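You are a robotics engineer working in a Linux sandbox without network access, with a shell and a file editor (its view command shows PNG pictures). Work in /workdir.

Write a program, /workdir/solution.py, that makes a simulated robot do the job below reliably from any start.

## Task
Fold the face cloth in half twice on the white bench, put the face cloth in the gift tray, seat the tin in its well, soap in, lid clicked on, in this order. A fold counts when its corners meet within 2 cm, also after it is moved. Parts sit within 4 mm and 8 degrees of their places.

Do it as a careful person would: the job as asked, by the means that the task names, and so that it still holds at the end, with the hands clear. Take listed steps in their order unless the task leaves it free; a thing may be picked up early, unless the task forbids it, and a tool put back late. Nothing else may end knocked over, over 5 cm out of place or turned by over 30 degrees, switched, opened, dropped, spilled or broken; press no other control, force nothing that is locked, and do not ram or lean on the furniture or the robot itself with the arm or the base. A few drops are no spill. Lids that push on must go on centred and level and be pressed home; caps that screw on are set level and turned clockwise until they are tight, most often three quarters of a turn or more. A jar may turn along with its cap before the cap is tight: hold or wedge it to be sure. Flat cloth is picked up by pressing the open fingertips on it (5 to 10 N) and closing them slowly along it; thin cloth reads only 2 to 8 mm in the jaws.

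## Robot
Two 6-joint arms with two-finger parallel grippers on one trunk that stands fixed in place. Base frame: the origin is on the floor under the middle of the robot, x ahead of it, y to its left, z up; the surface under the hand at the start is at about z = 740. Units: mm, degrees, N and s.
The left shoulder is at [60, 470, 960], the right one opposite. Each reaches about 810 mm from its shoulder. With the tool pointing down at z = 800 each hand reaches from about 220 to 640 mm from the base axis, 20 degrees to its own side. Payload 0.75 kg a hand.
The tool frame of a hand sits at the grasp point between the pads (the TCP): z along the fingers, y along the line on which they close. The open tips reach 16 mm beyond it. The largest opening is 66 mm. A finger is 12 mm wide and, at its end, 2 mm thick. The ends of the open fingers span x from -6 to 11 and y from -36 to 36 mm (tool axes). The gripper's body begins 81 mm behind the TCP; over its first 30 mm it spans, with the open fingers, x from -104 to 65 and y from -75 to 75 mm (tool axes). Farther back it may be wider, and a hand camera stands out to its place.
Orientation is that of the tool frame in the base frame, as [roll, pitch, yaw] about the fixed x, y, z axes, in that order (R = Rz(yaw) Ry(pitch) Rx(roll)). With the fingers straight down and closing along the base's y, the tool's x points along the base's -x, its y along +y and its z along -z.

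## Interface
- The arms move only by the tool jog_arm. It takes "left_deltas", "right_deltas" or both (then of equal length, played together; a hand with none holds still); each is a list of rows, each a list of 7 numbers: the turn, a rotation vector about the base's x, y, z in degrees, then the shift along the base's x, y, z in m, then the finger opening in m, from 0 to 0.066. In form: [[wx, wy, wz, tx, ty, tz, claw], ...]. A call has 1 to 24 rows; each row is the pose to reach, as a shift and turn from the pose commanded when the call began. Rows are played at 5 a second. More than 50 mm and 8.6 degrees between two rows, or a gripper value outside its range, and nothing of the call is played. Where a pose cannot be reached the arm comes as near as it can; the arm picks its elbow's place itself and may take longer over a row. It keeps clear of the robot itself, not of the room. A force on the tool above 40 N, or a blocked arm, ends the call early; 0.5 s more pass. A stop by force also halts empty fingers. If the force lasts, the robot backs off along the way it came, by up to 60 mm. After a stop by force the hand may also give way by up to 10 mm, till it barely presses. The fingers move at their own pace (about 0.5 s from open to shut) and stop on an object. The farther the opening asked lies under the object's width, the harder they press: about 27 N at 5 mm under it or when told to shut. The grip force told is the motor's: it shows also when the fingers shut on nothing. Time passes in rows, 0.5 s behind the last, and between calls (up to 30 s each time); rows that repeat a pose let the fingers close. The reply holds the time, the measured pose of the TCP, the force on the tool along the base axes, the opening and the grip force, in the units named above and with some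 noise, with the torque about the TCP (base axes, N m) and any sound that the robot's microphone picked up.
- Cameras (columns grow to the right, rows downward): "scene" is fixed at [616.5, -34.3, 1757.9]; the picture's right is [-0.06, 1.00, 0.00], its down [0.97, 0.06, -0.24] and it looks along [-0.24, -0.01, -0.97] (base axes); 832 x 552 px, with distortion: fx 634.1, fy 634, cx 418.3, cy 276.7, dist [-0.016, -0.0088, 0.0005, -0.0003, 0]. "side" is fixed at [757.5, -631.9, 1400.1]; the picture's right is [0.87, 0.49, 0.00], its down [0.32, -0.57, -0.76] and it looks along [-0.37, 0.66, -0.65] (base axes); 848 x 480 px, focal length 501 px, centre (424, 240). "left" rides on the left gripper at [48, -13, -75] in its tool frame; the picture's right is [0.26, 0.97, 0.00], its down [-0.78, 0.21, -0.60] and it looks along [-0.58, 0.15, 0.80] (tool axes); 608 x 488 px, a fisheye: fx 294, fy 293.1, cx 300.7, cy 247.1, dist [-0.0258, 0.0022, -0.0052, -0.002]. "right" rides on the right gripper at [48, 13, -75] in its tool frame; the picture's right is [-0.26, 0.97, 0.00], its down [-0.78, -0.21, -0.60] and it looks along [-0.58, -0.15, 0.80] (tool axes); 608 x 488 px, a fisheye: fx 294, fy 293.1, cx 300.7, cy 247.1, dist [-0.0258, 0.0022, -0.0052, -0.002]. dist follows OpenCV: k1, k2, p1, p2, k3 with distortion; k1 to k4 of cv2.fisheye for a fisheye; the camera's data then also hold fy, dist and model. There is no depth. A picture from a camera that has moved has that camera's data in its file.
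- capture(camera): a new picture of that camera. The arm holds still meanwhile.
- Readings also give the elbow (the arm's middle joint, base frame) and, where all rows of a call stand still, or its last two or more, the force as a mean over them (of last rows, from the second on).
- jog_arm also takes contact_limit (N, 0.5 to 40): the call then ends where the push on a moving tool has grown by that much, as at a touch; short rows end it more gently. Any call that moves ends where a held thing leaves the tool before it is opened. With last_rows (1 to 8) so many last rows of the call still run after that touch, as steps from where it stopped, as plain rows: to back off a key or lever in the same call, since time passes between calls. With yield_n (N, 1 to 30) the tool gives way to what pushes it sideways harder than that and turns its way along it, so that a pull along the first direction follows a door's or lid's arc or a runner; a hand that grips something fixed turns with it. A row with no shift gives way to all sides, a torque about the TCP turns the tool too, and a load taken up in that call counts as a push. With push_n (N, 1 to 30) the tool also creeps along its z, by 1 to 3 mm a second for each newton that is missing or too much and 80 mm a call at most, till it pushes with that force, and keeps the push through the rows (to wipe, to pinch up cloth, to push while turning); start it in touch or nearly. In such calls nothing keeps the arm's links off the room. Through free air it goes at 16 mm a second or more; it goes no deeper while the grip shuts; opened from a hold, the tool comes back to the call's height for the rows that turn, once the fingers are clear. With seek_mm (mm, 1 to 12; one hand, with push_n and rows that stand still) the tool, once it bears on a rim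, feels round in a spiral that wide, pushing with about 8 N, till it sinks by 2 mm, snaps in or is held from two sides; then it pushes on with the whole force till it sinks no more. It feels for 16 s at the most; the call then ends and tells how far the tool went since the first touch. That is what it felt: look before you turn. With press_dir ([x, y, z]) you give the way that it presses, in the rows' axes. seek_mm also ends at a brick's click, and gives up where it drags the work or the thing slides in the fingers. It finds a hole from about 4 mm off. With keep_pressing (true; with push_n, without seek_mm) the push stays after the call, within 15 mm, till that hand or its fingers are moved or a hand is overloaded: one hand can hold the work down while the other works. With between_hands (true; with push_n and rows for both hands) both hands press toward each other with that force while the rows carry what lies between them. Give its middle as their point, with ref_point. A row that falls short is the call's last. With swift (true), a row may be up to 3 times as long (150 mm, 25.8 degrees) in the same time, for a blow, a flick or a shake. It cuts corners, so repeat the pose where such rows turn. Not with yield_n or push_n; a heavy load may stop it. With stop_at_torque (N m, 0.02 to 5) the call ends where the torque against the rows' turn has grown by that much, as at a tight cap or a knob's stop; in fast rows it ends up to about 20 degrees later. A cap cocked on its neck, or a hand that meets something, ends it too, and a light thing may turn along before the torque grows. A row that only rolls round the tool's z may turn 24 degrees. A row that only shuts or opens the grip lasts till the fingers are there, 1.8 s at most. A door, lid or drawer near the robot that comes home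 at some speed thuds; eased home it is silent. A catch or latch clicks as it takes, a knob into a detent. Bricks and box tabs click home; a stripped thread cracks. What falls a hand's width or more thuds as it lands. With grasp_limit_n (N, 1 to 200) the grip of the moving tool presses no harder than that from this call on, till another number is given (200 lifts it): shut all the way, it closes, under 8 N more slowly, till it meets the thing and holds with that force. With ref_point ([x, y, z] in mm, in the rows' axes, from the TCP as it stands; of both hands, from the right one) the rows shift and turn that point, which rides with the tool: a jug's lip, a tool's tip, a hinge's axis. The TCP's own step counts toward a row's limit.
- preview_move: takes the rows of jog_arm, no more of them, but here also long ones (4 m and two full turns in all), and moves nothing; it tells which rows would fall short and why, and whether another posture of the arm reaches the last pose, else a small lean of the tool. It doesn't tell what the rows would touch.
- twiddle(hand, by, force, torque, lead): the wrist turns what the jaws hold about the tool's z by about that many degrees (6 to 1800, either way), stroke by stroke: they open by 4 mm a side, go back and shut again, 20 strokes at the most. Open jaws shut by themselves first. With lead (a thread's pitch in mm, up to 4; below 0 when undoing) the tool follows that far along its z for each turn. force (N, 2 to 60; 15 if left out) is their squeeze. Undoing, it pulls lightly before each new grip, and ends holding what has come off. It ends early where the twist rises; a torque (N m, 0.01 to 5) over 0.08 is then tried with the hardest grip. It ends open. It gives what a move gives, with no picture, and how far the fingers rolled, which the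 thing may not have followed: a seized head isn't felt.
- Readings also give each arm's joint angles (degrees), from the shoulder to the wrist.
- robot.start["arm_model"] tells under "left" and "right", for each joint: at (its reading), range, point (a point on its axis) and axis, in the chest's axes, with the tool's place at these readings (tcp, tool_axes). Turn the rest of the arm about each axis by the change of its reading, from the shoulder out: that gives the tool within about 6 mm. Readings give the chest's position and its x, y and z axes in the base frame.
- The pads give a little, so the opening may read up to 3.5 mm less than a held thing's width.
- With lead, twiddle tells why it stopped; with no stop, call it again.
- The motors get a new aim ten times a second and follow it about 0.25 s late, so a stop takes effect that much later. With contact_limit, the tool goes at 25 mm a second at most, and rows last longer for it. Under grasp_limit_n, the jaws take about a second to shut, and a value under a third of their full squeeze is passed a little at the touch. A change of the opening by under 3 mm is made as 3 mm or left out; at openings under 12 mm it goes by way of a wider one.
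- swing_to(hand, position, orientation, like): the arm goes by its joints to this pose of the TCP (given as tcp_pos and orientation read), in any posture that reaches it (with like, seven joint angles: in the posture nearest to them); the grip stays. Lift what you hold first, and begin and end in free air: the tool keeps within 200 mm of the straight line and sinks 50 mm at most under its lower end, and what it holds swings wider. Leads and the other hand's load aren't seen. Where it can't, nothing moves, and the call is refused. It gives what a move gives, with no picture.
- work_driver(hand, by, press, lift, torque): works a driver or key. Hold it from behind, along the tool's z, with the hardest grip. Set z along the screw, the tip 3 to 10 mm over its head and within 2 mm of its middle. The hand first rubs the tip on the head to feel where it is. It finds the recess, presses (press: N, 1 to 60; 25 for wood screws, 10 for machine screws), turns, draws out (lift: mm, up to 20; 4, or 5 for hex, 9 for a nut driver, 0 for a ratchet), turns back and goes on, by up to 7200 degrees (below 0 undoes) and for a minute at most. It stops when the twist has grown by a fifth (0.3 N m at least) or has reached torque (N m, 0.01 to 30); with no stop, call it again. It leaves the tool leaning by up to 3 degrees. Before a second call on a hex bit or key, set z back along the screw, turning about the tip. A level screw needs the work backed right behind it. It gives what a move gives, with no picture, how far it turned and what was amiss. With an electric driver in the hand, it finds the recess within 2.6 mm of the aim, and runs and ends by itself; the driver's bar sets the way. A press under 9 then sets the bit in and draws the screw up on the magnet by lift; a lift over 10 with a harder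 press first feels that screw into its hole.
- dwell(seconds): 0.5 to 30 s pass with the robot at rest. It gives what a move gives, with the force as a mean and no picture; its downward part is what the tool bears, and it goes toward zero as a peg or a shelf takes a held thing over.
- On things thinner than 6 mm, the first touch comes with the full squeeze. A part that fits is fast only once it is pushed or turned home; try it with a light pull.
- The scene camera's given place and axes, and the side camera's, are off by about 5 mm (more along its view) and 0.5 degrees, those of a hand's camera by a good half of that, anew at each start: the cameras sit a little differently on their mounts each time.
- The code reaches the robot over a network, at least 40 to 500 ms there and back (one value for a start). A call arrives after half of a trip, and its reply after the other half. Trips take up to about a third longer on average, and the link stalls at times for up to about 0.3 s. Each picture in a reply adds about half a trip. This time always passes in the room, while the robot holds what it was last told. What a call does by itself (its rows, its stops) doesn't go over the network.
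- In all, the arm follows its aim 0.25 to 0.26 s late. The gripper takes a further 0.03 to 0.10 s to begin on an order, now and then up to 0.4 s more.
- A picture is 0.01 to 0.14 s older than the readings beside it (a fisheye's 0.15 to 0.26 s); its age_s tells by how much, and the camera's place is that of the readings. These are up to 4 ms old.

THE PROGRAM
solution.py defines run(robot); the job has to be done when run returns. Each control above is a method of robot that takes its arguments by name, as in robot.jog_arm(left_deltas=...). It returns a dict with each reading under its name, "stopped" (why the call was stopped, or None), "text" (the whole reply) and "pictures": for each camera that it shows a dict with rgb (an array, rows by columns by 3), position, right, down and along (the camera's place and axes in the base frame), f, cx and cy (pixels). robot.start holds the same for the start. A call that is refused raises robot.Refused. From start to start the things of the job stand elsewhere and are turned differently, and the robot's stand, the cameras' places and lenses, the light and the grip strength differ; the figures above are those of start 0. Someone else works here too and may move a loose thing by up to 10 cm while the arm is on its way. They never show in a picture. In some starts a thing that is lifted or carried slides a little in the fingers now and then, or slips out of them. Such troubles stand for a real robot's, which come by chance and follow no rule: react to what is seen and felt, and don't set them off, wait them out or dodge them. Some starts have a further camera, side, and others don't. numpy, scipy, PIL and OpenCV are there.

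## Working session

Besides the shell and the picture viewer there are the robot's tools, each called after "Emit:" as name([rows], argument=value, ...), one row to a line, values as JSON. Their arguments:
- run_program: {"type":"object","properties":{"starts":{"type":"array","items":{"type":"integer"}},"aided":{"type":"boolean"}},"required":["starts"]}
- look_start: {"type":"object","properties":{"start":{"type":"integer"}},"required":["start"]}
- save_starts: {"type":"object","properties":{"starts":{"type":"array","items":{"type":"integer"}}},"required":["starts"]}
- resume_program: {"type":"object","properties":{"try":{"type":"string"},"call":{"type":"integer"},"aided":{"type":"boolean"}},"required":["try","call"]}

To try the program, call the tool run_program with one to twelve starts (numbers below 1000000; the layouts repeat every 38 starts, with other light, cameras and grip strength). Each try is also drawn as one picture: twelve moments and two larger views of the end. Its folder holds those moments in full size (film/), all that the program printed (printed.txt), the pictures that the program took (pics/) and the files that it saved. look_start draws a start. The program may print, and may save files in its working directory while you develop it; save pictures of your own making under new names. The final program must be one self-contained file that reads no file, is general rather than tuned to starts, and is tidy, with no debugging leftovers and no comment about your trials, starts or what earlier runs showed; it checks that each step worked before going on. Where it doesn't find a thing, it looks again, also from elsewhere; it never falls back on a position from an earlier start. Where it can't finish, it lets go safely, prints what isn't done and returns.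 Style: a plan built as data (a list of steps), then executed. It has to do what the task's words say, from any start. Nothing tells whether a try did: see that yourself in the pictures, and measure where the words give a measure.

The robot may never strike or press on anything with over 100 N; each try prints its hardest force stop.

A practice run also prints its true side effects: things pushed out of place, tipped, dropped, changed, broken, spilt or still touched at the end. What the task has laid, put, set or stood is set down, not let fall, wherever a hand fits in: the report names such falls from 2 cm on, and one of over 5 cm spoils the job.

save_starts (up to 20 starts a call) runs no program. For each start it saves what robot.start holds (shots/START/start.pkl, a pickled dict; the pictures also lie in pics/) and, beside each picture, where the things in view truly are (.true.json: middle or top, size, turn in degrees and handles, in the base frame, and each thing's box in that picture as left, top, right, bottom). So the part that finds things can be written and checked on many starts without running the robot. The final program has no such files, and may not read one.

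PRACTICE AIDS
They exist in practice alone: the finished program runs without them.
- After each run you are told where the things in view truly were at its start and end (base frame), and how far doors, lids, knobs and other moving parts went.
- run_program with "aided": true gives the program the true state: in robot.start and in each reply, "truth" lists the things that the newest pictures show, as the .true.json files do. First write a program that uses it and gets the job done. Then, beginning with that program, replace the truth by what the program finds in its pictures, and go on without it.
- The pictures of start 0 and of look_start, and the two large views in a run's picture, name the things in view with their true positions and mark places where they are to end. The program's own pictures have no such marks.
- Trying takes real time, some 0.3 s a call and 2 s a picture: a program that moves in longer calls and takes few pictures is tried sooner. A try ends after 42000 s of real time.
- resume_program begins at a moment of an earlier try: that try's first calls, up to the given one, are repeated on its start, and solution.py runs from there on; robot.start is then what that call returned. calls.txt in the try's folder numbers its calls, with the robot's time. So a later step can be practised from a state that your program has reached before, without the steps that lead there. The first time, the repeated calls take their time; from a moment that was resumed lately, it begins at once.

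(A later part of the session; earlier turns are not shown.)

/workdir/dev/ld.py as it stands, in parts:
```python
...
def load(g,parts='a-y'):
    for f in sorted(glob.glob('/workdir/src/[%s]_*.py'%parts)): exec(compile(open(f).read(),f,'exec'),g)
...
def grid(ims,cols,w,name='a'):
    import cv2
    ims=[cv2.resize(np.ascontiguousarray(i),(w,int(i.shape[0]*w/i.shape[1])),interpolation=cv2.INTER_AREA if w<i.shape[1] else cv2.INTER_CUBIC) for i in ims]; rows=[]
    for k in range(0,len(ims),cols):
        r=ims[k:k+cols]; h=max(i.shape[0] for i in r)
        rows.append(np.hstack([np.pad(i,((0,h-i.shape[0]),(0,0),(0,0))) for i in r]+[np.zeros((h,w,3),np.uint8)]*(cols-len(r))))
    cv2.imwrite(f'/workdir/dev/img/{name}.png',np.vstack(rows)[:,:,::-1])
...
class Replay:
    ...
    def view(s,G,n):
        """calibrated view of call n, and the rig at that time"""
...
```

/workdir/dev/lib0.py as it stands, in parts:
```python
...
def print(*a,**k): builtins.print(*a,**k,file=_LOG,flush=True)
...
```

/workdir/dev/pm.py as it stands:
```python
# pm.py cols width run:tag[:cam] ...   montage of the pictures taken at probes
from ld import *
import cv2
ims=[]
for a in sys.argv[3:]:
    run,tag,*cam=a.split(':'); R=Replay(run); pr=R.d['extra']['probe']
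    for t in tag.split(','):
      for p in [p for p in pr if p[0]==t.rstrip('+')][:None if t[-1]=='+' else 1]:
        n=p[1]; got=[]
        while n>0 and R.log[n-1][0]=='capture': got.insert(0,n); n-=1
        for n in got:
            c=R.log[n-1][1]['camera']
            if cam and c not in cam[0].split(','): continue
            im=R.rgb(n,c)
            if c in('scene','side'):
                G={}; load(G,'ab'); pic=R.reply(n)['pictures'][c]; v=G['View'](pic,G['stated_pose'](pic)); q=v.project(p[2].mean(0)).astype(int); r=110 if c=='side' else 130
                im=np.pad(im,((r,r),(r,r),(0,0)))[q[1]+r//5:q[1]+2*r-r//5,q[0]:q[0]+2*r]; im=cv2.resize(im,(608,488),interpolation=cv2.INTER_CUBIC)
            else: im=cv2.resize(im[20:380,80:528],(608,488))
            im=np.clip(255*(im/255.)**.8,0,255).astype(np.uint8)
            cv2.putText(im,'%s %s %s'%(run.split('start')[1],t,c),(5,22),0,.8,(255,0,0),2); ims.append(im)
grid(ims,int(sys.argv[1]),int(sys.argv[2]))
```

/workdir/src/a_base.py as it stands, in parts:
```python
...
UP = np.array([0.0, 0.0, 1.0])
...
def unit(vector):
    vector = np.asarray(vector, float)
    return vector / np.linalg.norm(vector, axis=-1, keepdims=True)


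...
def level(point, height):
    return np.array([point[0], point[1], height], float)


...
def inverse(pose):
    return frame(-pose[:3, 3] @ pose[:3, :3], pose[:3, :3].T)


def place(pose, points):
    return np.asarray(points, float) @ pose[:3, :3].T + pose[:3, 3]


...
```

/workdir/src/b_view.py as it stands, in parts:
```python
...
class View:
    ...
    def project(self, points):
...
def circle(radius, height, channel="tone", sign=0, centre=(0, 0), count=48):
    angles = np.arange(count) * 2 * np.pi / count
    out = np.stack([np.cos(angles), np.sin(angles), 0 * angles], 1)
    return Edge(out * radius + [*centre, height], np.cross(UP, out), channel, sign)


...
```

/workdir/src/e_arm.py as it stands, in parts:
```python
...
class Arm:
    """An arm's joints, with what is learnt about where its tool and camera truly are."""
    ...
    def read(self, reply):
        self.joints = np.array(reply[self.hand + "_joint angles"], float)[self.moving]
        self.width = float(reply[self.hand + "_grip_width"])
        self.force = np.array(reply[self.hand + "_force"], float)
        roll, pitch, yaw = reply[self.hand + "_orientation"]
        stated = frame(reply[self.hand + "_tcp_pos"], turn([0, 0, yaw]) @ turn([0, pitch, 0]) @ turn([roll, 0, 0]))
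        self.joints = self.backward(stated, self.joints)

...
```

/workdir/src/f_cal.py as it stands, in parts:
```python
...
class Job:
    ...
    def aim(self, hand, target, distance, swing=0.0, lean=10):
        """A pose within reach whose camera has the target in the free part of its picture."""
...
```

```bash
cd /workdir; cat dev/ld.py; sed -n '/## fold1/,/## fold2/p' runs/042_start172/out.txt | cut -c1-200
```

```text
import glob,pickle,json,sys,time
import numpy as np
np.set_printoptions(precision=2,suppress=True,linewidth=200)
def load(g,parts='a-y'):
    for f in sorted(glob.glob('/workdir/src/[%s]_*.py'%parts)): exec(compile(open(f).read(),f,'exec'),g)
def start(i): return pickle.load(open(f'/workdir/shots/{i}/start.pkl','rb'))
def truth(i):
    out={}
    for c in('scene','left','right','side'):
        for t in json.load(open(f'/workdir/shots/{i}/pics/000_{c}.true.json'))['things']:
            if 'centre' in t or t['name']=='white bench': out.setdefault(t['name'],t)
    return out
def grid(ims,cols,w,name='a'):
    import cv2
    ims=[cv2.resize(np.ascontiguousarray(i),(w,int(i.shape[0]*w/i.shape[1])),interpolation=cv2.INTER_AREA if w<i.shape[1] else cv2.INTER_CUBIC) for i in ims]; rows=[]
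    for k in range(0,len(ims),cols):
        r=ims[k:k+cols]; h=max(i.shape[0] for i in r)
        rows.append(np.hstack([np.pad(i,((0,h-i.shape[0]),(0,0),(0,0))) for i in r]+[np.zeros((h,w,3),np.uint8)]*(cols-len(r))))
    cv2.imwrite(f'/workdir/dev/img/{name}.png',np.vstack(rows)[:,:,::-1])
def draw(v,sets,scale=1,crop=None,mask=True):
    import cv2
    im=v.rgb.copy()
    if mask: im[v.clear==0]=im[v.clear==0]*0.6+[70,0,70]
    im=cv2.resize(im.astype(np.uint8),None,fx=scale,fy=scale,interpolation=cv2.INTER_CUBIC)
    for P,col in sets:
        for p in v.project(P).reshape(-1,3-1): cv2.circle(im,(int(round((p[0]+.5)*scale-.5)),int(round((p[1]+.5)*scale-.5))),1,col,-1)
    if crop is not None:
        c=v.project(crop[0])*scale; r=crop[1]*scale; im=np.pad(im,((r,r),(r,r),(0,0))); im=im[int(c[1]):int(c[1])+2*r,int(c[0]):int(c[0])+2*r]
    return im
class Replay:
    class Refused(Exception): pass
    def __init__(s,run):
        import cv2,re
        s.dir='/workdir/runs/'+run; s.d=pickle.load(open(s.dir+'/log.pkl','rb')); s.log=s.d['log']; s.n=0
        s.start=s.d.get('start') or start(int(re.search(r'start(\d+)',run).group(1)))
        for c,p in s.start['pictures'].items():
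            if 'rgb' not in p: p['rgb']=s.rgb(0,c) 
    def rgb(s,n,c):
        import cv2
        fs=[f for f in sorted(glob.glob(s.dir+'/pics/*.png')) if '/000_' not in f]
        f=fs[s.captures().index(n)] if n else f'{s.dir}/pics/000_{c}.png'; assert c in f.split('/')[-1]
        return cv2.imread(f)[:,:,::-1].copy() if __import__('os').path.exists(f) else np.zeros((8,8,3),np.uint8)
    def reply(s,n):
        r=dict(s.log[n-1][2]); r['pictures']={c:{**p,'rgb':s.rgb(n,c)} for c,p in r.get('pictures',{}).items()}; return r
    def __getattr__(s,name):
        def call(**k):
            s.n+=1; assert s.log[s.n-1][0]==name,(s.n,name,s.log[s.n-1][0]); return s.reply(s.n)
        return call
    def truth(s,n):
        out={}
        for r in [s.start]+[e[2] for e in s.log[:n]]:
            tr=r.get('truth')
            if isinstance(tr,dict): tr=tr['things']
            for t in tr or []:
                if 'centre' in t or t['name']=='white bench': out[t['name']]=t
        return out
    def captures(s,cam=None): return [i+1 for i,e in enumerate(s.log) if e[0]=='capture' and cam in (None,e[1]['camera'])]
    def view(s,G,n):
        """calibrated view of call n, and the rig at that time"""
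        rig=G['Rig'](s); rig.fixed=s.d['fixed']
        for h,a in rig.arms.items(): a.offsets,a.shift,a.mount=s.d['cal'][h]
        for e in s.log[:n][::-1]:
            if 'time' in e[2]:
                for a in rig.arms.values(): a.read(e[2])
                break
        s.n=n-1; return rig.look(s.log[n-1][1]['camera']),rig
def scatter(x,y,c=None,title='',w=300,h=240,lines=False):
    import cv2
    im=np.full((h,w,3),255,np.uint8); x,y=np.asarray(x,float),np.asarray(y,float)
    lo=np.array([x.min(),y.min()]); hi=np.array([x.max(),y.max()]); sp=np.maximum(hi-lo,1e-6)
    f=lambda a,b:(int(10+(a-lo[0])/sp[0]*(w-20)),int(h-22-(b-lo[1])/sp[1]*(h-44)))
    cv2.line(im,f(lo[0],0),f(hi[0],0),(200,200,200)); cv2.line(im,f(0,lo[1]),f(0,hi[1]),(200,200,200))
    for i in range(len(x)):
        u=0 if c is None else float(np.clip(c[i],-1,1)); cv2.circle(im,f(x[i],y[i]),2,(int(120+135*u),int(120-120*abs(u)),int(120-135*u)) if abs(u)<.88 else ((255,0,0) if u>0 else (0,0,255)),-1)
    cv2.putText(im,'%s y %.2f..%.2f'%(title,lo[1],hi[1]),(4,13),0,.42,(0,0,0)); cv2.putText(im,'x %.2f..%.2f'%(lo[0],hi[0]),(4,h-5),0,.42,(0,0,0)); cv2.rectangle(im,(0,0),(w-1,h-1),(0,0,0)); return im
## fold1 [[435.0, 50.0, 748.0], [435.0, -249.0, 751.0], [428.0, -263.0, 743.0], [438.0, 37.0, 743.0]]
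50 jog_arm t 81.0  l n11 [374.8 156.5 931.7] F[-5.2  4.5  0.1] w50.3 r n11 [ 356.6 -254.   844.1] F[-5.  -3.3  1.9] w49.9 
51 jog_arm t 82.3  r n3 [ 355.7 -251.3  783.9] F[1.  0.6 2.9] w49.9 
52 jog_arm t 83.4  r n2 [ 356.3 -251.7  782.6] F[-4.8 -3.5  1.9] w49.9 
53 capture scene
unmoved 242 [0.7 0.7 1.  1.  1.  1.  1.  1. ]
54 jog_arm t 85.5  r n4 [ 357.3 -251.6  760.1] F[1.2 0.9 4.7] w49.9 
55 jog_arm t 86.8 {'push_n': 7, 'press_dir': [0, 0, -1]} r n3 [ 357.4 -251.4  758.5] F[-2.2 -1.9 16.2] w49.9 
56 jog_arm t 89.3 {'grasp_limit_n': 200, 'push_n': 7, 'press_dir': [0, 0, -1]} r n5 [ 356.7 -248.4  759.7] F[-1.8 -0.6 10.2] w7.8 
57 jog_arm t 90.6  r n3 [ 355.9 -235.2  788.3] F[ 0.1 -1.7 -4.7] w6.2 
## lift2 [[436.0, 31.0, 749.0], [425.0, -248.0, 796.0], [410.0, -262.0, 788.0], [440.0, 19.0, 743.0]]
58 jog_arm t 94.7  r n17 [349.2 -26.3 816.2] F[-5.4 -9.7  0.1] w6.2 
59 capture left
## aim2 [[436.0, 31.0, 749.0], [423.0, 3.0, 826.0], [403.0, -54.0, 819.0], [440.0, 19.0, 743.0]]
60 jog_arm t 96.7  r n5 [357.1 -24.9 776.9] F[-6.7 -9.6  3.7] w6.2 
61 capture left
## aim2 [[436.0, 31.0, 749.0], [419.0, 23.0, 790.0], [416.0, -43.0, 768.0], [440.0, 19.0, 743.0]]
62 capture left
## down2 [[436.0, 31.0, 749.0], [419.0, 24.0, 790.0], [416.0, -43.0, 768.0], [440.0, 19.0, 743.0]]
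63 jog_arm t 101.0  r n2 [356.2 -26.5 777.7] F[-2.6 -5.6  0.4] w30.0 
64 jog_arm t 103.0  r n6 [361.3 -63.  861.5] F[ 6.3 10.2 -1.3] w30.0 
65 jog_arm t 106.3  l n13 [337.  466.9 975.3] F[-5.1 -0.1 -2.9] w50.3 r n13 [ 332.7 -483.5  978.7] F[-0.3  0.9 -5. ] w30.0 
66 capture scene
size [161.902099609375, 156.0187225341797] 1.034976536116837
67 capture scene
size [161.8652801513672, 156.0267791748047] 1.0346695320380686
## fold2 [[437.0, 31.0, 747.0], [426.0, 44.0, 748.0], [423.0, 43.0, 759.0], [440.0, 19.0, 743.0]]
```

```bash
cd /workdir; python3 dev/pm.py 4 400 042_start172:down2 042_start166:down2 042_start165:down2 042_start167:down2 042_start169:down2 042_start170:down2 042_start173:down2 042_start175:down2
```

```text
(no output)
```

View /workdir/dev/img/a.png

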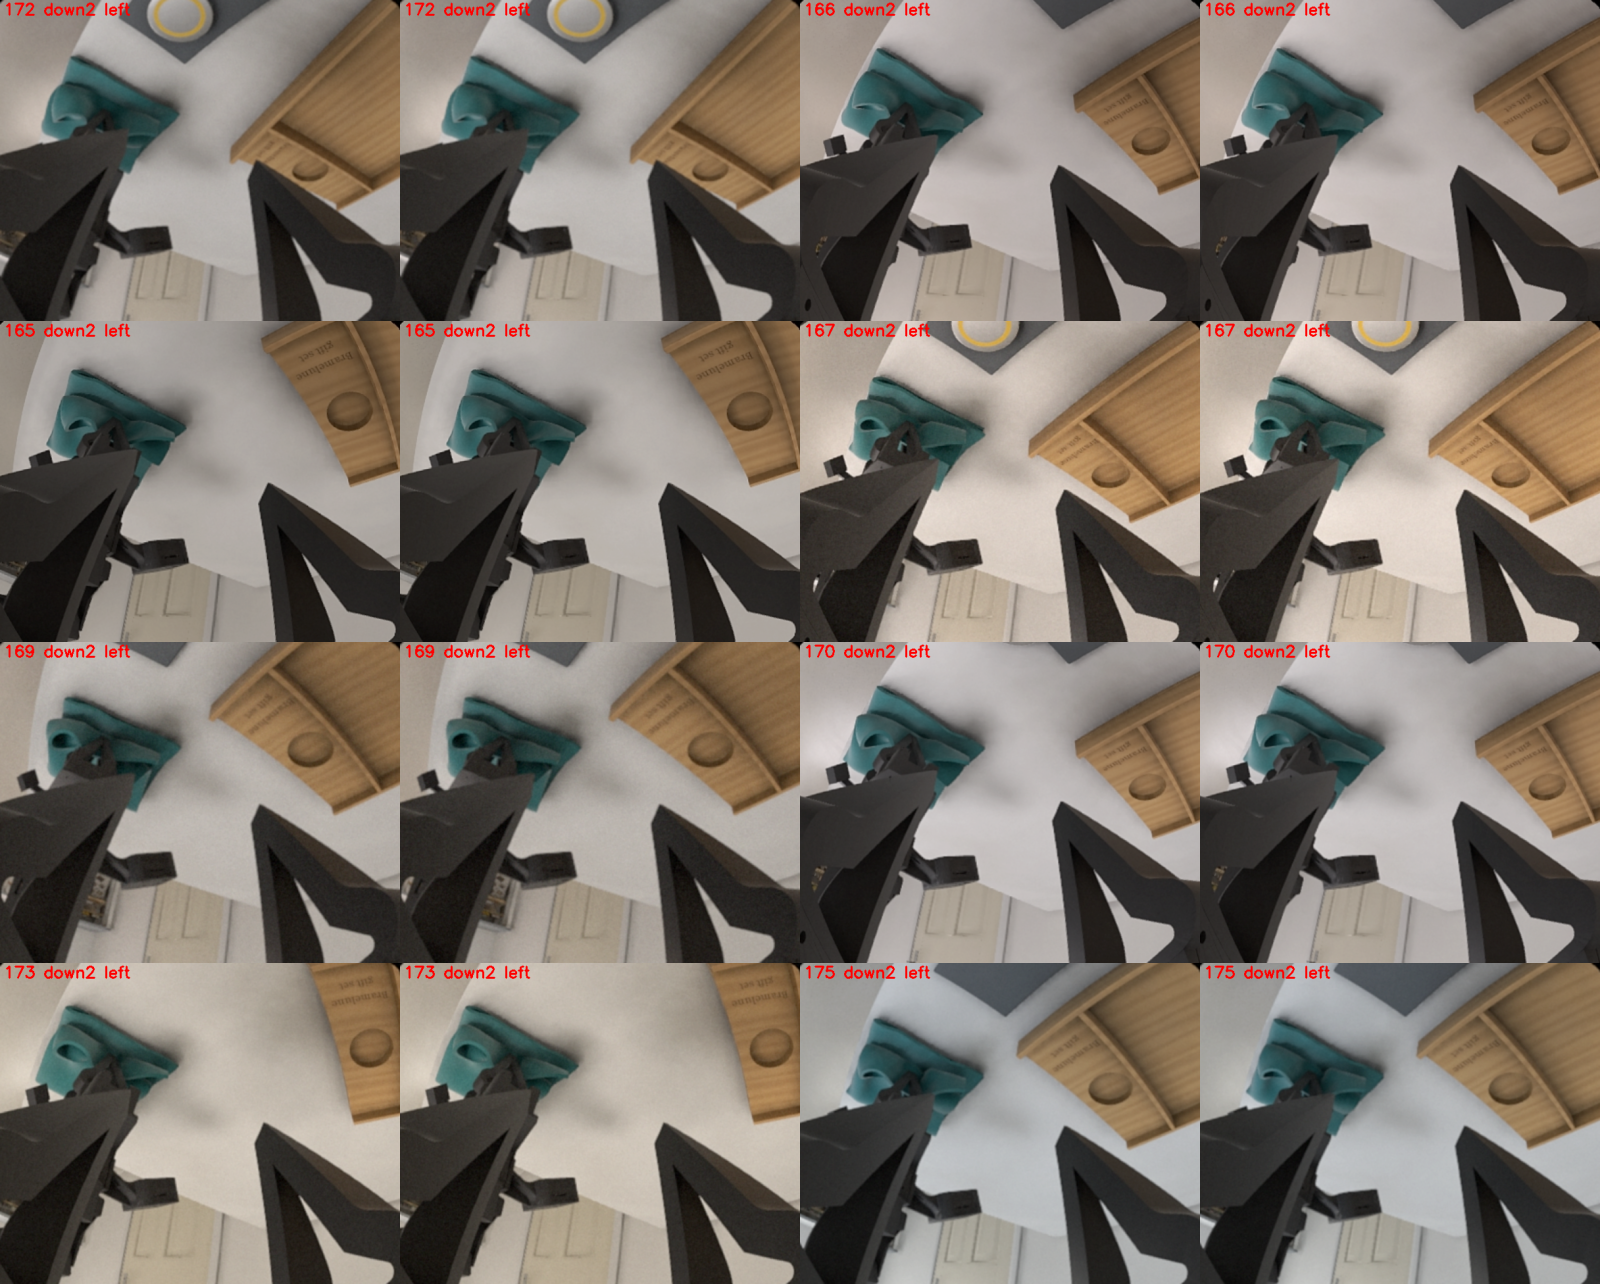

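```bash
cd /workdir; cat > dev/t85.py <<'E'
from ld import *
load(globals())
I=lambda a:' '.join('%3d'%round(x) for x in np.ravel(a))
rows=[]
for rn in sys.argv[1].split(','):
  for run in sorted(glob.glob('runs/%s_*'%rn),key=lambda r:int(r.split('start')[1])):
    try: R=Replay(run[5:])
    except Exception as e: continue
    pr=R.d['extra'].get('probe',[]); g={}
    for p in pr: g[p[0]]=p if p[0] not in g or p[0] in('aim2',) else g[p[0]]
    if 'fold2' not in g: continue
    arm=Arm('right',R.start); arm.offsets,arm.shift,arm.mount=R.d['cal']['right']
    n=g['lift2'][1]; k=max(i for i in range(n) if 'push_n' in R.log[i][1])
    f1=g['fold1'][2]; est=g['fold1'][5]; ac=unit(level(est[3]-est[2],0)); ah=np.cross(ac,UP); A=np.array([ac,ah,UP])
    arm.read(R.log[k-1][2]); t0=A@(arm.tips-f1[2]); arm.read(R.log[k][2]); t1=A@(arm.tips-f1[2]); w=arm.width
    c=g['fold2'][2]; dn=g['down2']; tip=dn[3]['right']; aim=g['aim2']; l=g['lift2']
    d=dict(rn=int(rn),st=int(run.split('start')[1]),pre_x=t0[0],pre_y=t0[1],pre_z=t0[2],post_x=t1[0],post_y=t1[1],post_z=t1[2],w=w,w2=dn[4]['right'],
      c1x=(A@(f1[1]-f1[2]))[0],c1y=(A@(f1[1]-f1[2]))[1],c0x=(A@(f1[0]-f1[3]))[0],c0y=(A@(f1[0]-f1[3]))[1],stag=np.linalg.norm(est[3]-est[2])-302,
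      e2x=(A@(est[2]-f1[2]))[0],e2y=(A@(est[2]-f1[2]))[1],tipx=(A@(tip-dn[2][3]))[0],tipy=(A@(tip-dn[2][3]))[1],tipz=tip[2]-740,
      estx=(A@(aim[5][0]-dn[2][3]))[0],esty=(A@(aim[5][0]-dn[2][3]))[1],slidx=(A@(dn[2][3]-f1[3]))[0],slidy=(A@(dn[2][3]-f1[3]))[1],
      lx=(A@(l[2][3]-f1[3]))[0],ly=(A@(l[2][3]-f1[3]))[1],
      ux=(A@(c[2]-tip))[0],uy=(A@(c[2]-tip))[1],ox=(A@(c[2]-c[3]))[0],oy=(A@(c[2]-c[3]))[1],px=(A@(c[1]-c[0]))[0],py=(A@(c[1]-c[0]))[1],m3x=(A@(c[3]-dn[2][3]))[0],dz=dn[2][2][2]-tip[2])
    rows.append(d)
pickle.dump(rows,open('/tmp/f2.pkl','wb'))
keys=list(rows[0]); print(' '.join('%6s'%k for k in keys))
for d in sorted(rows,key=lambda d:d['ux']): print(' '.join('%6.1f'%d[k] if k[0]=='w' else '%6d'%round(d[k]) for k in keys))
E
python3 dev/t85.py 032,033,034,041,042 | sed 's/  */ /g'
```

```text
 rn st pre_x pre_y pre_z post_x post_y post_z w w2 c1x c1y c0x c0y stag e2x e2y tipx tipy tipz estx esty slidx slidy lx ly ux uy ox oy px py m3x dz
 41 158 19 -77 3 21 -75 4 7.8 6.4 11 -1 9 1 9 2 -5 -36 -71 21 2 3 -17 3 -17 4 26 72 -2 0 -2 -4 -8 27
 41 155 19 -80 0 23 -80 1 8.1 6.2 8 3 1 2 -1 2 -6 -35 -76 19 0 1 -17 2 -17 2 29 76 -5 2 6 -3 -1 35
 34 139 21 -74 0 25 -74 1 9.5 6.7 6 1 3 1 0 2 -3 -39 -73 20 1 2 -11 3 -14 2 31 72 -8 0 2 -2 0 30
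 34 151 20 -77 0 24 -76 1 9.2 6.6 7 -3 6 1 3 2 -6 -35 -72 18 4 1 -16 0 -16 0 31 72 -3 0 3 -6 -1 33
 41 161 16 -77 2 20 -77 3 7.5 6.1 10 -3 8 0 8 -2 -5 -40 -71 21 1 2 -18 -1 -18 1 31 74 -6 3 -1 -2 -3 29
 32 85 18 -78 1 20 -77 3 8.4 6.0 4 0 -1 2 -3 -1 -7 -50 -67 19 -13 5 7 2 -14 2 31 75 -18 8 -1 1 -1 32
 33 82 22 -74 -1 25 -74 1 8.0 6.2 8 1 7 -1 3 3 -4 -38 -73 20 1 0 -16 2 -16 2 31 69 -5 -4 1 -5 -1 34
 33 109 19 -73 -1 25 -72 1 10.6 6.3 21 -4 11 -14 -2 0 -3 -44 -72 19 -5 2 4 0 -16 1 32 71 -11 -1 -23 5 -1 26
 33 94 22 -71 -1 29 -70 0 8.8 6.5 11 4 11 -2 9 1 0 -30 -77 17 7 -2 -16 -1 -15 1 33 70 6 -8 5 -7 -3 13
 33 111 23 -77 -1 25 -76 1 7.5 5.8 10 -1 7 -1 2 3 -6 -36 -74 19 4 -2 -17 1 -17 1 33 68 -2 -4 -1 -7 -1 35
 34 133 21 -72 1 25 -72 2 9.8 6.9 11 3 7 -6 7 2 -1 -39 -71 20 1 2 -17 0 -17 1 33 68 -4 -4 0 -1 -2 24
 32 79 18 -74 -2 23 -73 -1 8.7 6.5 7 1 6 -3 3 1 -2 -39 -77 20 1 -1 -15 1 -15 1 34 73 -5 -4 -1 -3 0 33
 41 156 18 -78 0 24 -77 2 8.6 6.4 7 0 6 -4 4 1 -4 -37 -75 20 0 1 -15 1 -15 1 34 76 -3 1 1 1 0 38
 32 78 23 -73 0 25 -72 1 8.8 6.5 10 0 9 -3 7 3 -4 -36 -68 20 3 -1 -18 1 -18 1 34 68 -1 -1 3 -4 -1 32
 41 153 21 -77 -2 23 -75 -1 8.1 6.2 10 3 8 -2 5 2 -5 -38 -77 20 1 -3 -17 1 -17 1 34 73 -4 -3 1 -3 0 30
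 34 136 19 -77 1 23 -76 2 8.0 6.2 8 -1 7 -5 4 2 -4 -37 -74 19 1 2 -17 1 -17 1 35 68 0 -6 2 -5 -3 26
 33 83 20 -74 1 23 -73 2 8.3 6.5 11 3 9 -1 11 0 -3 -34 -75 20 6 -1 -18 2 -18 2 35 67 2 -8 1 -5 0 6
 32 97 19 -77 -1 22 -75 0 7.8 6.3 8 3 9 -1 5 1 -4 -36 -72 19 3 1 -17 0 -17 0 35 71 1 -2 2 -1 -2 30
 32 81 21 -74 -1 25 -75 0 8.6 6.6 11 1 10 -1 7 2 -3 -36 -71 20 4 1 -17 0 -17 2 36 67 1 -5 0 -7 -1 33
 34 131 16 -80 2 19 -77 3 8.2 6.3 9 1 7 1 7 -1 -7 -36 -73 20 5 -1 -20 0 -20 1 36 69 2 -3 4 -6 -2 33
 32 92 22 -70 -2 27 -70 0 9.4 6.3 11 3 8 -3 7 1 1 -41 -73 18 -3 1 -15 1 -15 1 36 70 -5 -2 -1 1 0 9
 33 90 22 -68 -1 26 -67 0 8.6 6.0 10 3 10 -2 5 2 2 -39 -70 18 0 3 -14 3 -14 3 36 67 -3 -3 1 -2 0 15
 33 105 20 -65 -2 25 -65 -1 7.7 6.0 10 6 12 -1 3 2 6 -37 -69 19 1 4 -11 -1 -11 -1 36 63 -1 -6 -1 -1 0 16
 34 122 18 -76 -2 21 -76 0 7.6 6.2 9 1 10 -2 5 3 -4 -36 -75 19 3 1 -16 1 -16 1 37 75 1 0 3 -2 0 41
 32 76 18 -72 -1 23 -72 0 8.0 6.2 7 -1 6 0 4 0 1 -41 -73 20 -2 3 -15 2 -15 2 37 67 -5 -5 0 -8 0 32
 41 159 21 -74 -1 25 -73 0 8.3 6.2 9 3 8 0 8 1 -2 -36 -75 20 5 0 -17 3 -17 3 37 70 1 -5 3 -7 0 37
 34 137 18 -68 0 22 -68 1 8.8 6.2 6 1 7 -2 4 -1 4 -42 -67 16 -6 7 -17 0 -17 2 37 69 -1 1 6 -2 -4 32
 32 102 17 -78 -1 21 -77 0 8.4 6.4 5 2 5 2 1 3 -6 -38 -76 21 3 1 -16 2 -16 2 38 74 0 -1 6 -5 0 43
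 34 129 21 -77 -2 24 -77 -1 8.1 5.8 4 -5 3 1 -1 2 -6 -36 -71 19 -2 3 -15 0 -16 0 38 70 3 -1 12 -9 -1 37
 42 170 20 -87 -1 25 -86 0 8.4 6.5 13 -1 9 -2 8 2 -9 -28 -88 20 7 -3 -16 1 -16 1 39 79 10 -9 8 -10 0 27
 32 89 17 -80 0 21 -79 1 8.6 6.2 8 0 9 -6 8 0 -9 -39 -75 19 2 -2 -15 2 -15 2 39 72 0 -3 2 0 0 37
 42 165 20 -87 -1 25 -87 0 8.4 6.2 6 -1 6 -1 0 4 -11 -31 -82 18 -1 1 -15 0 -15 0 39 78 8 -4 18 -9 0 26
 32 107 16 -74 -2 22 -74 -1 8.6 6.8 9 1 10 -4 7 0 0 -38 -76 18 4 0 -13 0 -13 1 40 66 2 -11 0 -7 -1 35
 41 152 20 -72 -2 25 -71 -1 7.8 6.1 14 5 9 -1 10 1 1 -38 -74 22 2 2 -16 1 -17 1 40 70 1 -4 0 -4 0 17
 42 169 18 -76 0 22 -76 1 8.2 6.3 8 3 6 2 5 0 0 -29 -84 20 3 0 -17 1 -17 1 40 71 12 -13 14 -16 -1 45
 42 173 14 -77 -1 18 -74 1 7.4 6.5 10 5 9 2 9 -1 0 -32 -73 17 4 4 -15 -2 -16 0 40 68 13 -4 13 -4 -5 16
 41 154 20 -74 -1 24 -74 1 9.0 6.6 13 1 11 -2 10 1 -5 -39 -72 20 4 0 -17 -2 -17 1 40 71 1 -2 -4 -4 0 39
 42 174 19 -76 -2 24 -76 -1 7.8 6.2 10 5 10 -2 5 4 5 -29 -92 17 3 0 -15 2 -15 1 40 83 11 -10 11 -12 0 51
 42 167 21 -79 -3 24 -79 -1 8.2 5.9 5 0 5 2 3 2 -2 -33 -81 20 -2 6 -17 1 -17 1 43 68 9 -14 23 -20 0 30
 41 160 20 -73 -2 23 -72 -1 8.8 6.4 5 2 3 2 2 3 -1 -36 -71 20 0 4 -16 1 -16 1 43 71 7 0 15 -5 0 33
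 32 88 20 -71 -1 24 -72 0 8.7 6.4 13 1 9 -3 8 1 1 -39 -75 20 2 0 -18 1 -18 1 43 68 4 -6 3 -7 0 33
 34 125 22 -74 -3 27 -73 -2 8.6 6.4 14 3 13 -4 8 3 1 -38 -74 20 3 0 -14 0 -14 0 43 70 5 -4 -2 -3 0 27
 34 138 19 -71 -3 23 -71 -2 7.9 6.3 6 4 5 1 2 2 1 -38 -70 21 0 3 -18 1 -18 1 44 67 6 -4 11 -7 0 17
 42 164 19 -76 -1 21 -76 0 8.5 6.1 9 3 8 0 7 0 1 -32 -84 19 -1 3 -19 1 -19 1 44 71 13 -13 22 -13 -1 32
 32 80 21 -67 -1 25 -67 0 7.8 5.8 8 6 9 -4 3 2 4 -40 -68 18 1 1 -14 0 -15 2 45 63 5 -5 7 -3 0 7
 42 171 19 -79 1 22 -77 2 9.6 6.7 7 -2 5 -3 2 2 0 -32 -86 19 -4 4 -20 3 -16 0 46 75 14 -11 24 -15 0 30
 33 112 20 -72 -2 24 -71 -1 8.1 6.1 13 4 11 1 10 2 1 -39 -65 20 5 4 -17 -4 -20 3 46 62 7 -5 2 -3 0 6
 42 168 18 -76 -1 21 -73 0 8.9 6.5 6 6 7 0 2 2 7 -35 -80 18 -1 5 -14 -3 -15 -2 46 70 10 -11 13 -10 0 21
 34 124 19 -55 -1 24 -54 1 8.4 6.2 9 19 14 4 -6 12 16 -33 -64 22 2 9 -11 0 -11 1 46 54 13 -11 10 1 0 7
 41 162 22 -72 -1 26 -72 1 8.2 6.5 16 2 14 -7 14 0 -1 -43 -73 19 6 0 -14 3 -14 3 47 65 5 -7 -6 -1 -1 9
 34 115 19 -75 -2 23 -75 -1 8.0 5.9 6 1 8 -2 4 1 -5 -39 -75 20 0 -4 -18 2 -18 2 49 65 9 -10 12 -11 0 12
 41 157 20 -68 -1 24 -68 1 7.4 5.8 10 5 11 -3 9 0 2 -36 -73 24 4 1 -18 2 -18 2 49 64 13 -10 12 -5 0 7
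 41 163 20 -70 -1 22 -69 1 7.8 6.0 11 6 10 -3 9 -1 4 -42 -70 21 2 1 -18 -1 -19 1 51 62 9 -9 6 -5 0 5
 42 175 21 -70 -1 23 -70 0 8.6 6.3 11 6 10 -6 8 0 8 -38 -79 18 -2 8 -19 0 -19 1 51 67 15 -13 18 -11 -2 15
 33 96 18 -65 -2 21 -64 0 9.0 6.4 9 6 10 -1 10 -2 7 -44 -67 18 -2 4 -17 1 -19 1 54 66 10 0 9 1 0 9
 42 166 22 -75 -2 24 -75 -1 8.1 6.2 17 8 14 -4 13 0 4 -35 -84 20 3 1 -19 1 -19 1 56 72 21 -13 15 -11 0 21
 42 172 21 -69 -2 24 -69 -1 7.8 6.2 14 7 13 -3 10 0 8 -36 -83 19 2 2 -18 2 -18 2 60 66 24 -17 13 -11 0 9
```

```bash
cd /workdir; cat > dev/t86.py <<'E'
import pickle,numpy as np,sys
np.set_printoptions(precision=2,suppress=True,linewidth=200)
rows=[d for d in pickle.load(open('/tmp/f2.pkl','rb')) if d['st'] not in(85,109,124)]
V={k:np.array([d[k] for d in rows],float) for k in rows[0]}
V['aside']=V['tipy']-V['post_y']; V['new']=(V['rn']==42)*1.
def reg(y,xs):
    Y=eval(y,{},V); X=np.c_[np.ones(len(Y)),np.array([eval(x,{'np':np},V) for x in xs]).T]; b=np.linalg.lstsq(X,Y,rcond=None)[0]; r=Y-X@b; s=np.sqrt(r@r/(len(Y)-X.shape[1])); se=s*np.sqrt(np.diag(np.linalg.inv(X.T@X)))
    print('%-10s sd %.1f -> %.1f :'%(y,Y.std(),s),'%.1f'%b[0],' '.join('%s %.2f(%.2f)'%t for t in zip(xs,b[1:],se[1:])))
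if __name__=='__main__':
  for y in('ux','ox','px','oy','py'):
    reg(y,['new']); reg(y,['new','aside']); reg(y,['new','aside','post_y','post_x','c1x','c1y','c0x','tipx','w2']); reg(y,['new','e2y','esty','stag','estx']);reg(y,['new','stag','w2','w']); print()
  reg('e2y',['c1y']);reg('e2y',['np.maximum(c1y,0)']); reg('esty',['np.maximum(c0y,0)']); reg('aside',['new','e2y','esty']); reg('c1y',['c1x','c0y']); reg('c0x',['c1x']); reg('c0x',['stag']); reg('estx',['c0x'])
  print({k:(V[k].mean().round(1),V[k].std().round(1)) for k in('c1x','c1y','c0x','c0y')})
E
python3 dev/t86.py
```

```text
ux         sd 7.0 -> 6.4 : 38.0 new 7.30(2.09)
ux         sd 7.0 -> 6.0 : 38.2 new 3.02(2.43) aside -0.60(0.20)
ux         sd 7.0 -> 4.6 : 17.7 new 10.40(2.83) aside -0.14(0.23) post_y -0.02(0.28) post_x -0.01(0.36) c1x -0.32(0.42) c1y 0.65(0.36) c0x 0.74(0.43) tipx -0.98(0.28) w2 -3.56(2.61)
ux         sd 7.0 -> 5.0 : 37.5 new 5.69(1.71) e2y 0.78(0.21) esty -0.61(0.43) stag 0.62(0.26) estx -0.59(0.39)
ux         sd 7.0 -> 5.5 : 86.6 new 7.41(1.79) stag 0.95(0.23) w2 -13.54(4.16) w 3.71(1.87)

ox         sd 7.1 -> 4.9 : 0.9 new 12.51(1.60)
ox         sd 7.1 -> 4.6 : 1.1 new 9.67(1.89) aside -0.40(0.16)
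ox         sd 7.1 -> 4.1 : 46.2 new 11.30(2.53) aside 0.02(0.20) post_y 0.22(0.25) post_x -0.30(0.32) c1x -0.14(0.38) c1y 0.44(0.33) c0x 0.72(0.39) tipx 0.20(0.25) w2 -3.18(2.33)
ox         sd 7.1 -> 4.1 : -0.2 new 11.73(1.41) e2y 0.53(0.17) esty -0.25(0.35) stag 0.32(0.22) estx 0.26(0.32)
ox         sd 7.1 -> 4.2 : 32.9 new 12.48(1.38) stag 0.70(0.17) w2 -6.21(3.21) w 0.36(1.44)

px         sd 7.1 -> 4.7 : 3.0 new 13.07(1.54)
px         sd 7.1 -> 4.7 : 3.0 new 13.33(1.93) aside 0.04(0.16)
px         sd 7.1 -> 3.7 : 75.2 new 13.90(2.25) aside 0.06(0.18) post_y 0.33(0.22) post_x -0.09(0.29) c1x -0.72(0.34) c1y 0.19(0.29) c0x -0.39(0.35) tipx 0.18(0.22) w2 -4.72(2.08)
px         sd 7.1 -> 4.2 : 6.0 new 12.44(1.46) e2y 0.07(0.18) esty 0.12(0.36) stag -0.40(0.23) estx -0.41(0.33)
px         sd 7.1 -> 4.0 : 41.8 new 13.37(1.32) stag -0.39(0.17) w2 -9.69(3.07) w 2.91(1.38)

oy         sd 4.6 -> 3.4 : -3.5 new -7.39(1.13)
oy         sd 4.6 -> 2.8 : -3.7 new -3.80(1.13) aside 0.51(0.09)
oy         sd 4.6 -> 2.8 : -3.5 new -4.18(1.73) aside 0.44(0.14) post_y 0.05(0.17) post_x -0.17(0.22) c1x 0.13(0.26) c1y 0.04(0.22) c0x -0.42(0.27) tipx -0.01(0.17) w2 1.50(1.59)
oy         sd 4.6 -> 2.7 : -4.8 new -7.38(0.93) e2y -0.53(0.11) esty 0.82(0.23) stag -0.08(0.14) estx -0.03(0.21)
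oy         sd 4.6 -> 3.2 : -19.7 new -7.38(1.05) stag -0.42(0.13) w2 3.91(2.43) w -0.71(1.10)

py         sd 4.5 -> 3.1 : -4.0 new -7.81(1.02)
py         sd 4.5 -> 3.1 : -4.0 new -7.24(1.27) aside 0.08(0.11)
py         sd 4.5 -> 2.7 : -41.1 new -5.79(1.67) aside 0.30(0.13) post_y -0.08(0.17) post_x -0.09(0.21) c1x 0.00(0.25) c1y 0.57(0.22) c0x 0.22(0.26) tipx -0.23(0.16) w2 3.39(1.54)
py         sd 4.5 -> 3.1 : -5.8 new -8.20(1.06) e2y -0.06(0.13) esty 0.26(0.27) stag 0.27(0.16) estx -0.07(0.24)
py         sd 4.5 -> 3.1 : -20.1 new -7.89(1.00) stag 0.17(0.13) w2 2.67(2.33) w -0.20(1.05)

e2y        sd 4.5 -> 3.0 : -3.9 c1y 1.24(0.15)
e2y        sd 4.5 -> 2.8 : -5.1 np.maximum(c1y,0) 1.57(0.17)
esty       sd 2.4 -> 2.3 : 1.0 np.maximum(c0y,0) 0.89(0.47)
aside      sd 5.0 -> 2.1 : -2.3 new -6.45(0.72) e2y -0.94(0.08) esty 1.06(0.15)
c1y        sd 2.7 -> 2.5 : -1.5 c1x 0.39(0.14) c0y 0.01(0.17)
c0x        sd 2.8 -> 1.7 : 0.9 c1x 0.79(0.08)
c0x        sd 2.8 -> 1.6 : 4.5 stag 0.65(0.06)
estx       sd 2.7 -> 2.4 : -1.9 c0x 0.43(0.12)
{'c1x': (np.float64(9.3), np.float64(2.8)), 'c1y': (np.float64(2.2), np.float64(2.7)), 'c0x': (np.float64(8.2), np.float64(2.8)), 'c0y': (np.float64(-1.5), np.float64(2.3))}
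```

```bash
cd /workdir; cat > dev/t87.py <<'E'
from ld import *
load(globals())
F=[];D=[]
for rn in sys.argv[1].split(','):
  for run in sorted(glob.glob('runs/%s_*'%rn)):
    st=int(run.split('start')[1]); pr=pickle.load(open(run+'/log.pkl','rb'))['extra'].get('probe',[]); g={}; K=None
    for p in pr:
        if p[0] in('fold2','lift3','hang3','down3','open3','carried'): K=p[5]
        if K is not None and p[0] not in g: w=p[4]['left']; g[p[0]]=(place(inverse(K),p[2])[:,:2],place(inverse(K)@p[8]['left'],(3.5,-w/2,16)))
    if 'carried' not in g or st in(109,): continue
    a,b=g['fold2'][0],g['carried'][0]; a0=a-a[2]
    if rn=='042': a0[[0,3]]-=(12.7,7.6)
    F.append(a0)
    if g['touch3'][1][0]-a[3,0]>46.5: D.append((b-b[2])-(a-a[2]))
F,D=np.array(F),np.array(D); o=[3,0,1]; print(len(F),len(D)); print('F',F.mean(0)[o].ravel(),F.std(0)[o].ravel()); print('D',D.mean(0)[o].ravel(),D.std(0)[o].ravel())
def met(X):
    d=np.linalg.norm(X[...,:,None,:]-X[...,None,:,:],axis=-1); return d.max((-1,-2)),np.max([d[...,0,3],d[...,1,2],d[...,0,1],d[...,2,3]],0)
res=[]
for bx in range(-2,9):
  for by in range(-2,9):
    for a in(-4,-2,0,2):
      for e in(-4,-2,0,2):
        G=F.copy(); G[:,[0,3]]+=(bx,by); G[:,0,0]-=a/2; G[:,3,0]+=a/2; G[:,1,0]+=a/2; G[:,2,0]-=a/2; G[:,[0,1],1]+=e
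        pre=met(G); post=met(G[:,None]+D[None])
        res.append(((post[0]<20).mean(),((post[0]<20)&(pre[0]<20)[:,None]).mean(),(pre[0]<20).mean(),(post[1]<20).mean(),(post[0]<25).mean(),bx,by,a,e))
res=np.array(res); print('post both pre adjacent <25 bx by aside1 over1')
print(res[np.argsort(-res[:,0])[:4]]); print(res[np.argsort(-res[:,1])[:4]]); print(res[(res[:,5:]==0).all(1)])
E
python3 dev/t87.py 032,033,034,041,042
```

```text
56 38
F [ 0.76  3.41 -6.23  3.09 -9.35 -0.78] [5.59 3.76 4.27 3.81 2.97 3.29]
D [ -2.68 -11.03  -5.25  -5.75   0.75  -4.22] [6.76 5.7  5.61 3.63 2.16 1.83]
post both pre adjacent <25 bx by aside1 over1
[[ 0.79  0.7   0.84  0.89  0.93  3.    3.    0.    2.  ]
 [ 0.78  0.69  0.84  0.9   0.94  2.    5.    0.    2.  ]
 [ 0.78  0.75  0.93  0.9   0.93  1.    3.   -2.    2.  ]
 [ 0.78  0.68  0.82  0.9   0.93  3.    4.    0.    2.  ]]
[[0.78 0.76 0.95 0.9  0.93 1.   3.   0.   2.  ]
 [0.78 0.76 0.95 0.9  0.93 1.   4.   0.   2.  ]
 [0.78 0.76 0.95 0.9  0.93 1.   2.   0.   2.  ]
 [0.78 0.75 0.95 0.9  0.92 1.   2.   0.   0.  ]]
[[0.75 0.72 0.95 0.89 0.91 0.   0.   0.   0.  ]]
```

```bash
cd /workdir; cat > dev/pm3.py <<'E'
# pm3.py cols width radius run:tags:cam ...  crops round the true corners, with marks
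from ld import *
import cv2
load(globals())
ims=[]; r=int(sys.argv[3])
for a in sys.argv[4:]:
    run,tag,cam=a.split(':'); R=Replay(run); pr=R.d['extra']['probe']
    for t in tag.split(','):
        p=[p for p in pr if p[0]==t][0]; n=p[1]
        while R.log[n-1][0]=='capture' and R.log[n-1][1]['camera']!=cam: n-=1
        if R.log[n-1][0]!='capture': continue
        v,rig=R.view(globals(),n); s=4
        im=cv2.resize(np.clip(255*(v.rgb/255.)**.6,0,255).astype(np.uint8),None,fx=s,fy=s,interpolation=cv2.INTER_CUBIC)
        for k,q in enumerate(v.project(p[2])): cv2.circle(im,tuple(int(x) for x in (q+.5)*s),4,((255,255,0),(0,255,0),(0,0,255),(255,0,0))[k],-1)
        c=(v.project(p[2].mean(0))*s).astype(int)+[0,int(r*s*0.0)]; im=np.pad(im,((r*s,r*s),(r*s,r*s),(0,0)))[c[1]:c[1]+2*r*s,c[0]:c[0]+2*r*s].copy()
        cv2.putText(im,'%s %s'%(run.split('start')[1],t),(5,40),0,1.4,(255,0,0),3); ims.append(im)
grid(ims,int(sys.argv[1]),int(sys.argv[2]))
E
python3 dev/pm3.py 4 400 130 042_start165:pinch3,down3,open3,carried:left 042_start170:pinch3,down3,open3,carried:left 042_start171:pinch3,down3,open3,carried:left 042_start175:pinch3,down3,open3,carried:left
```

```text
(no output)
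```

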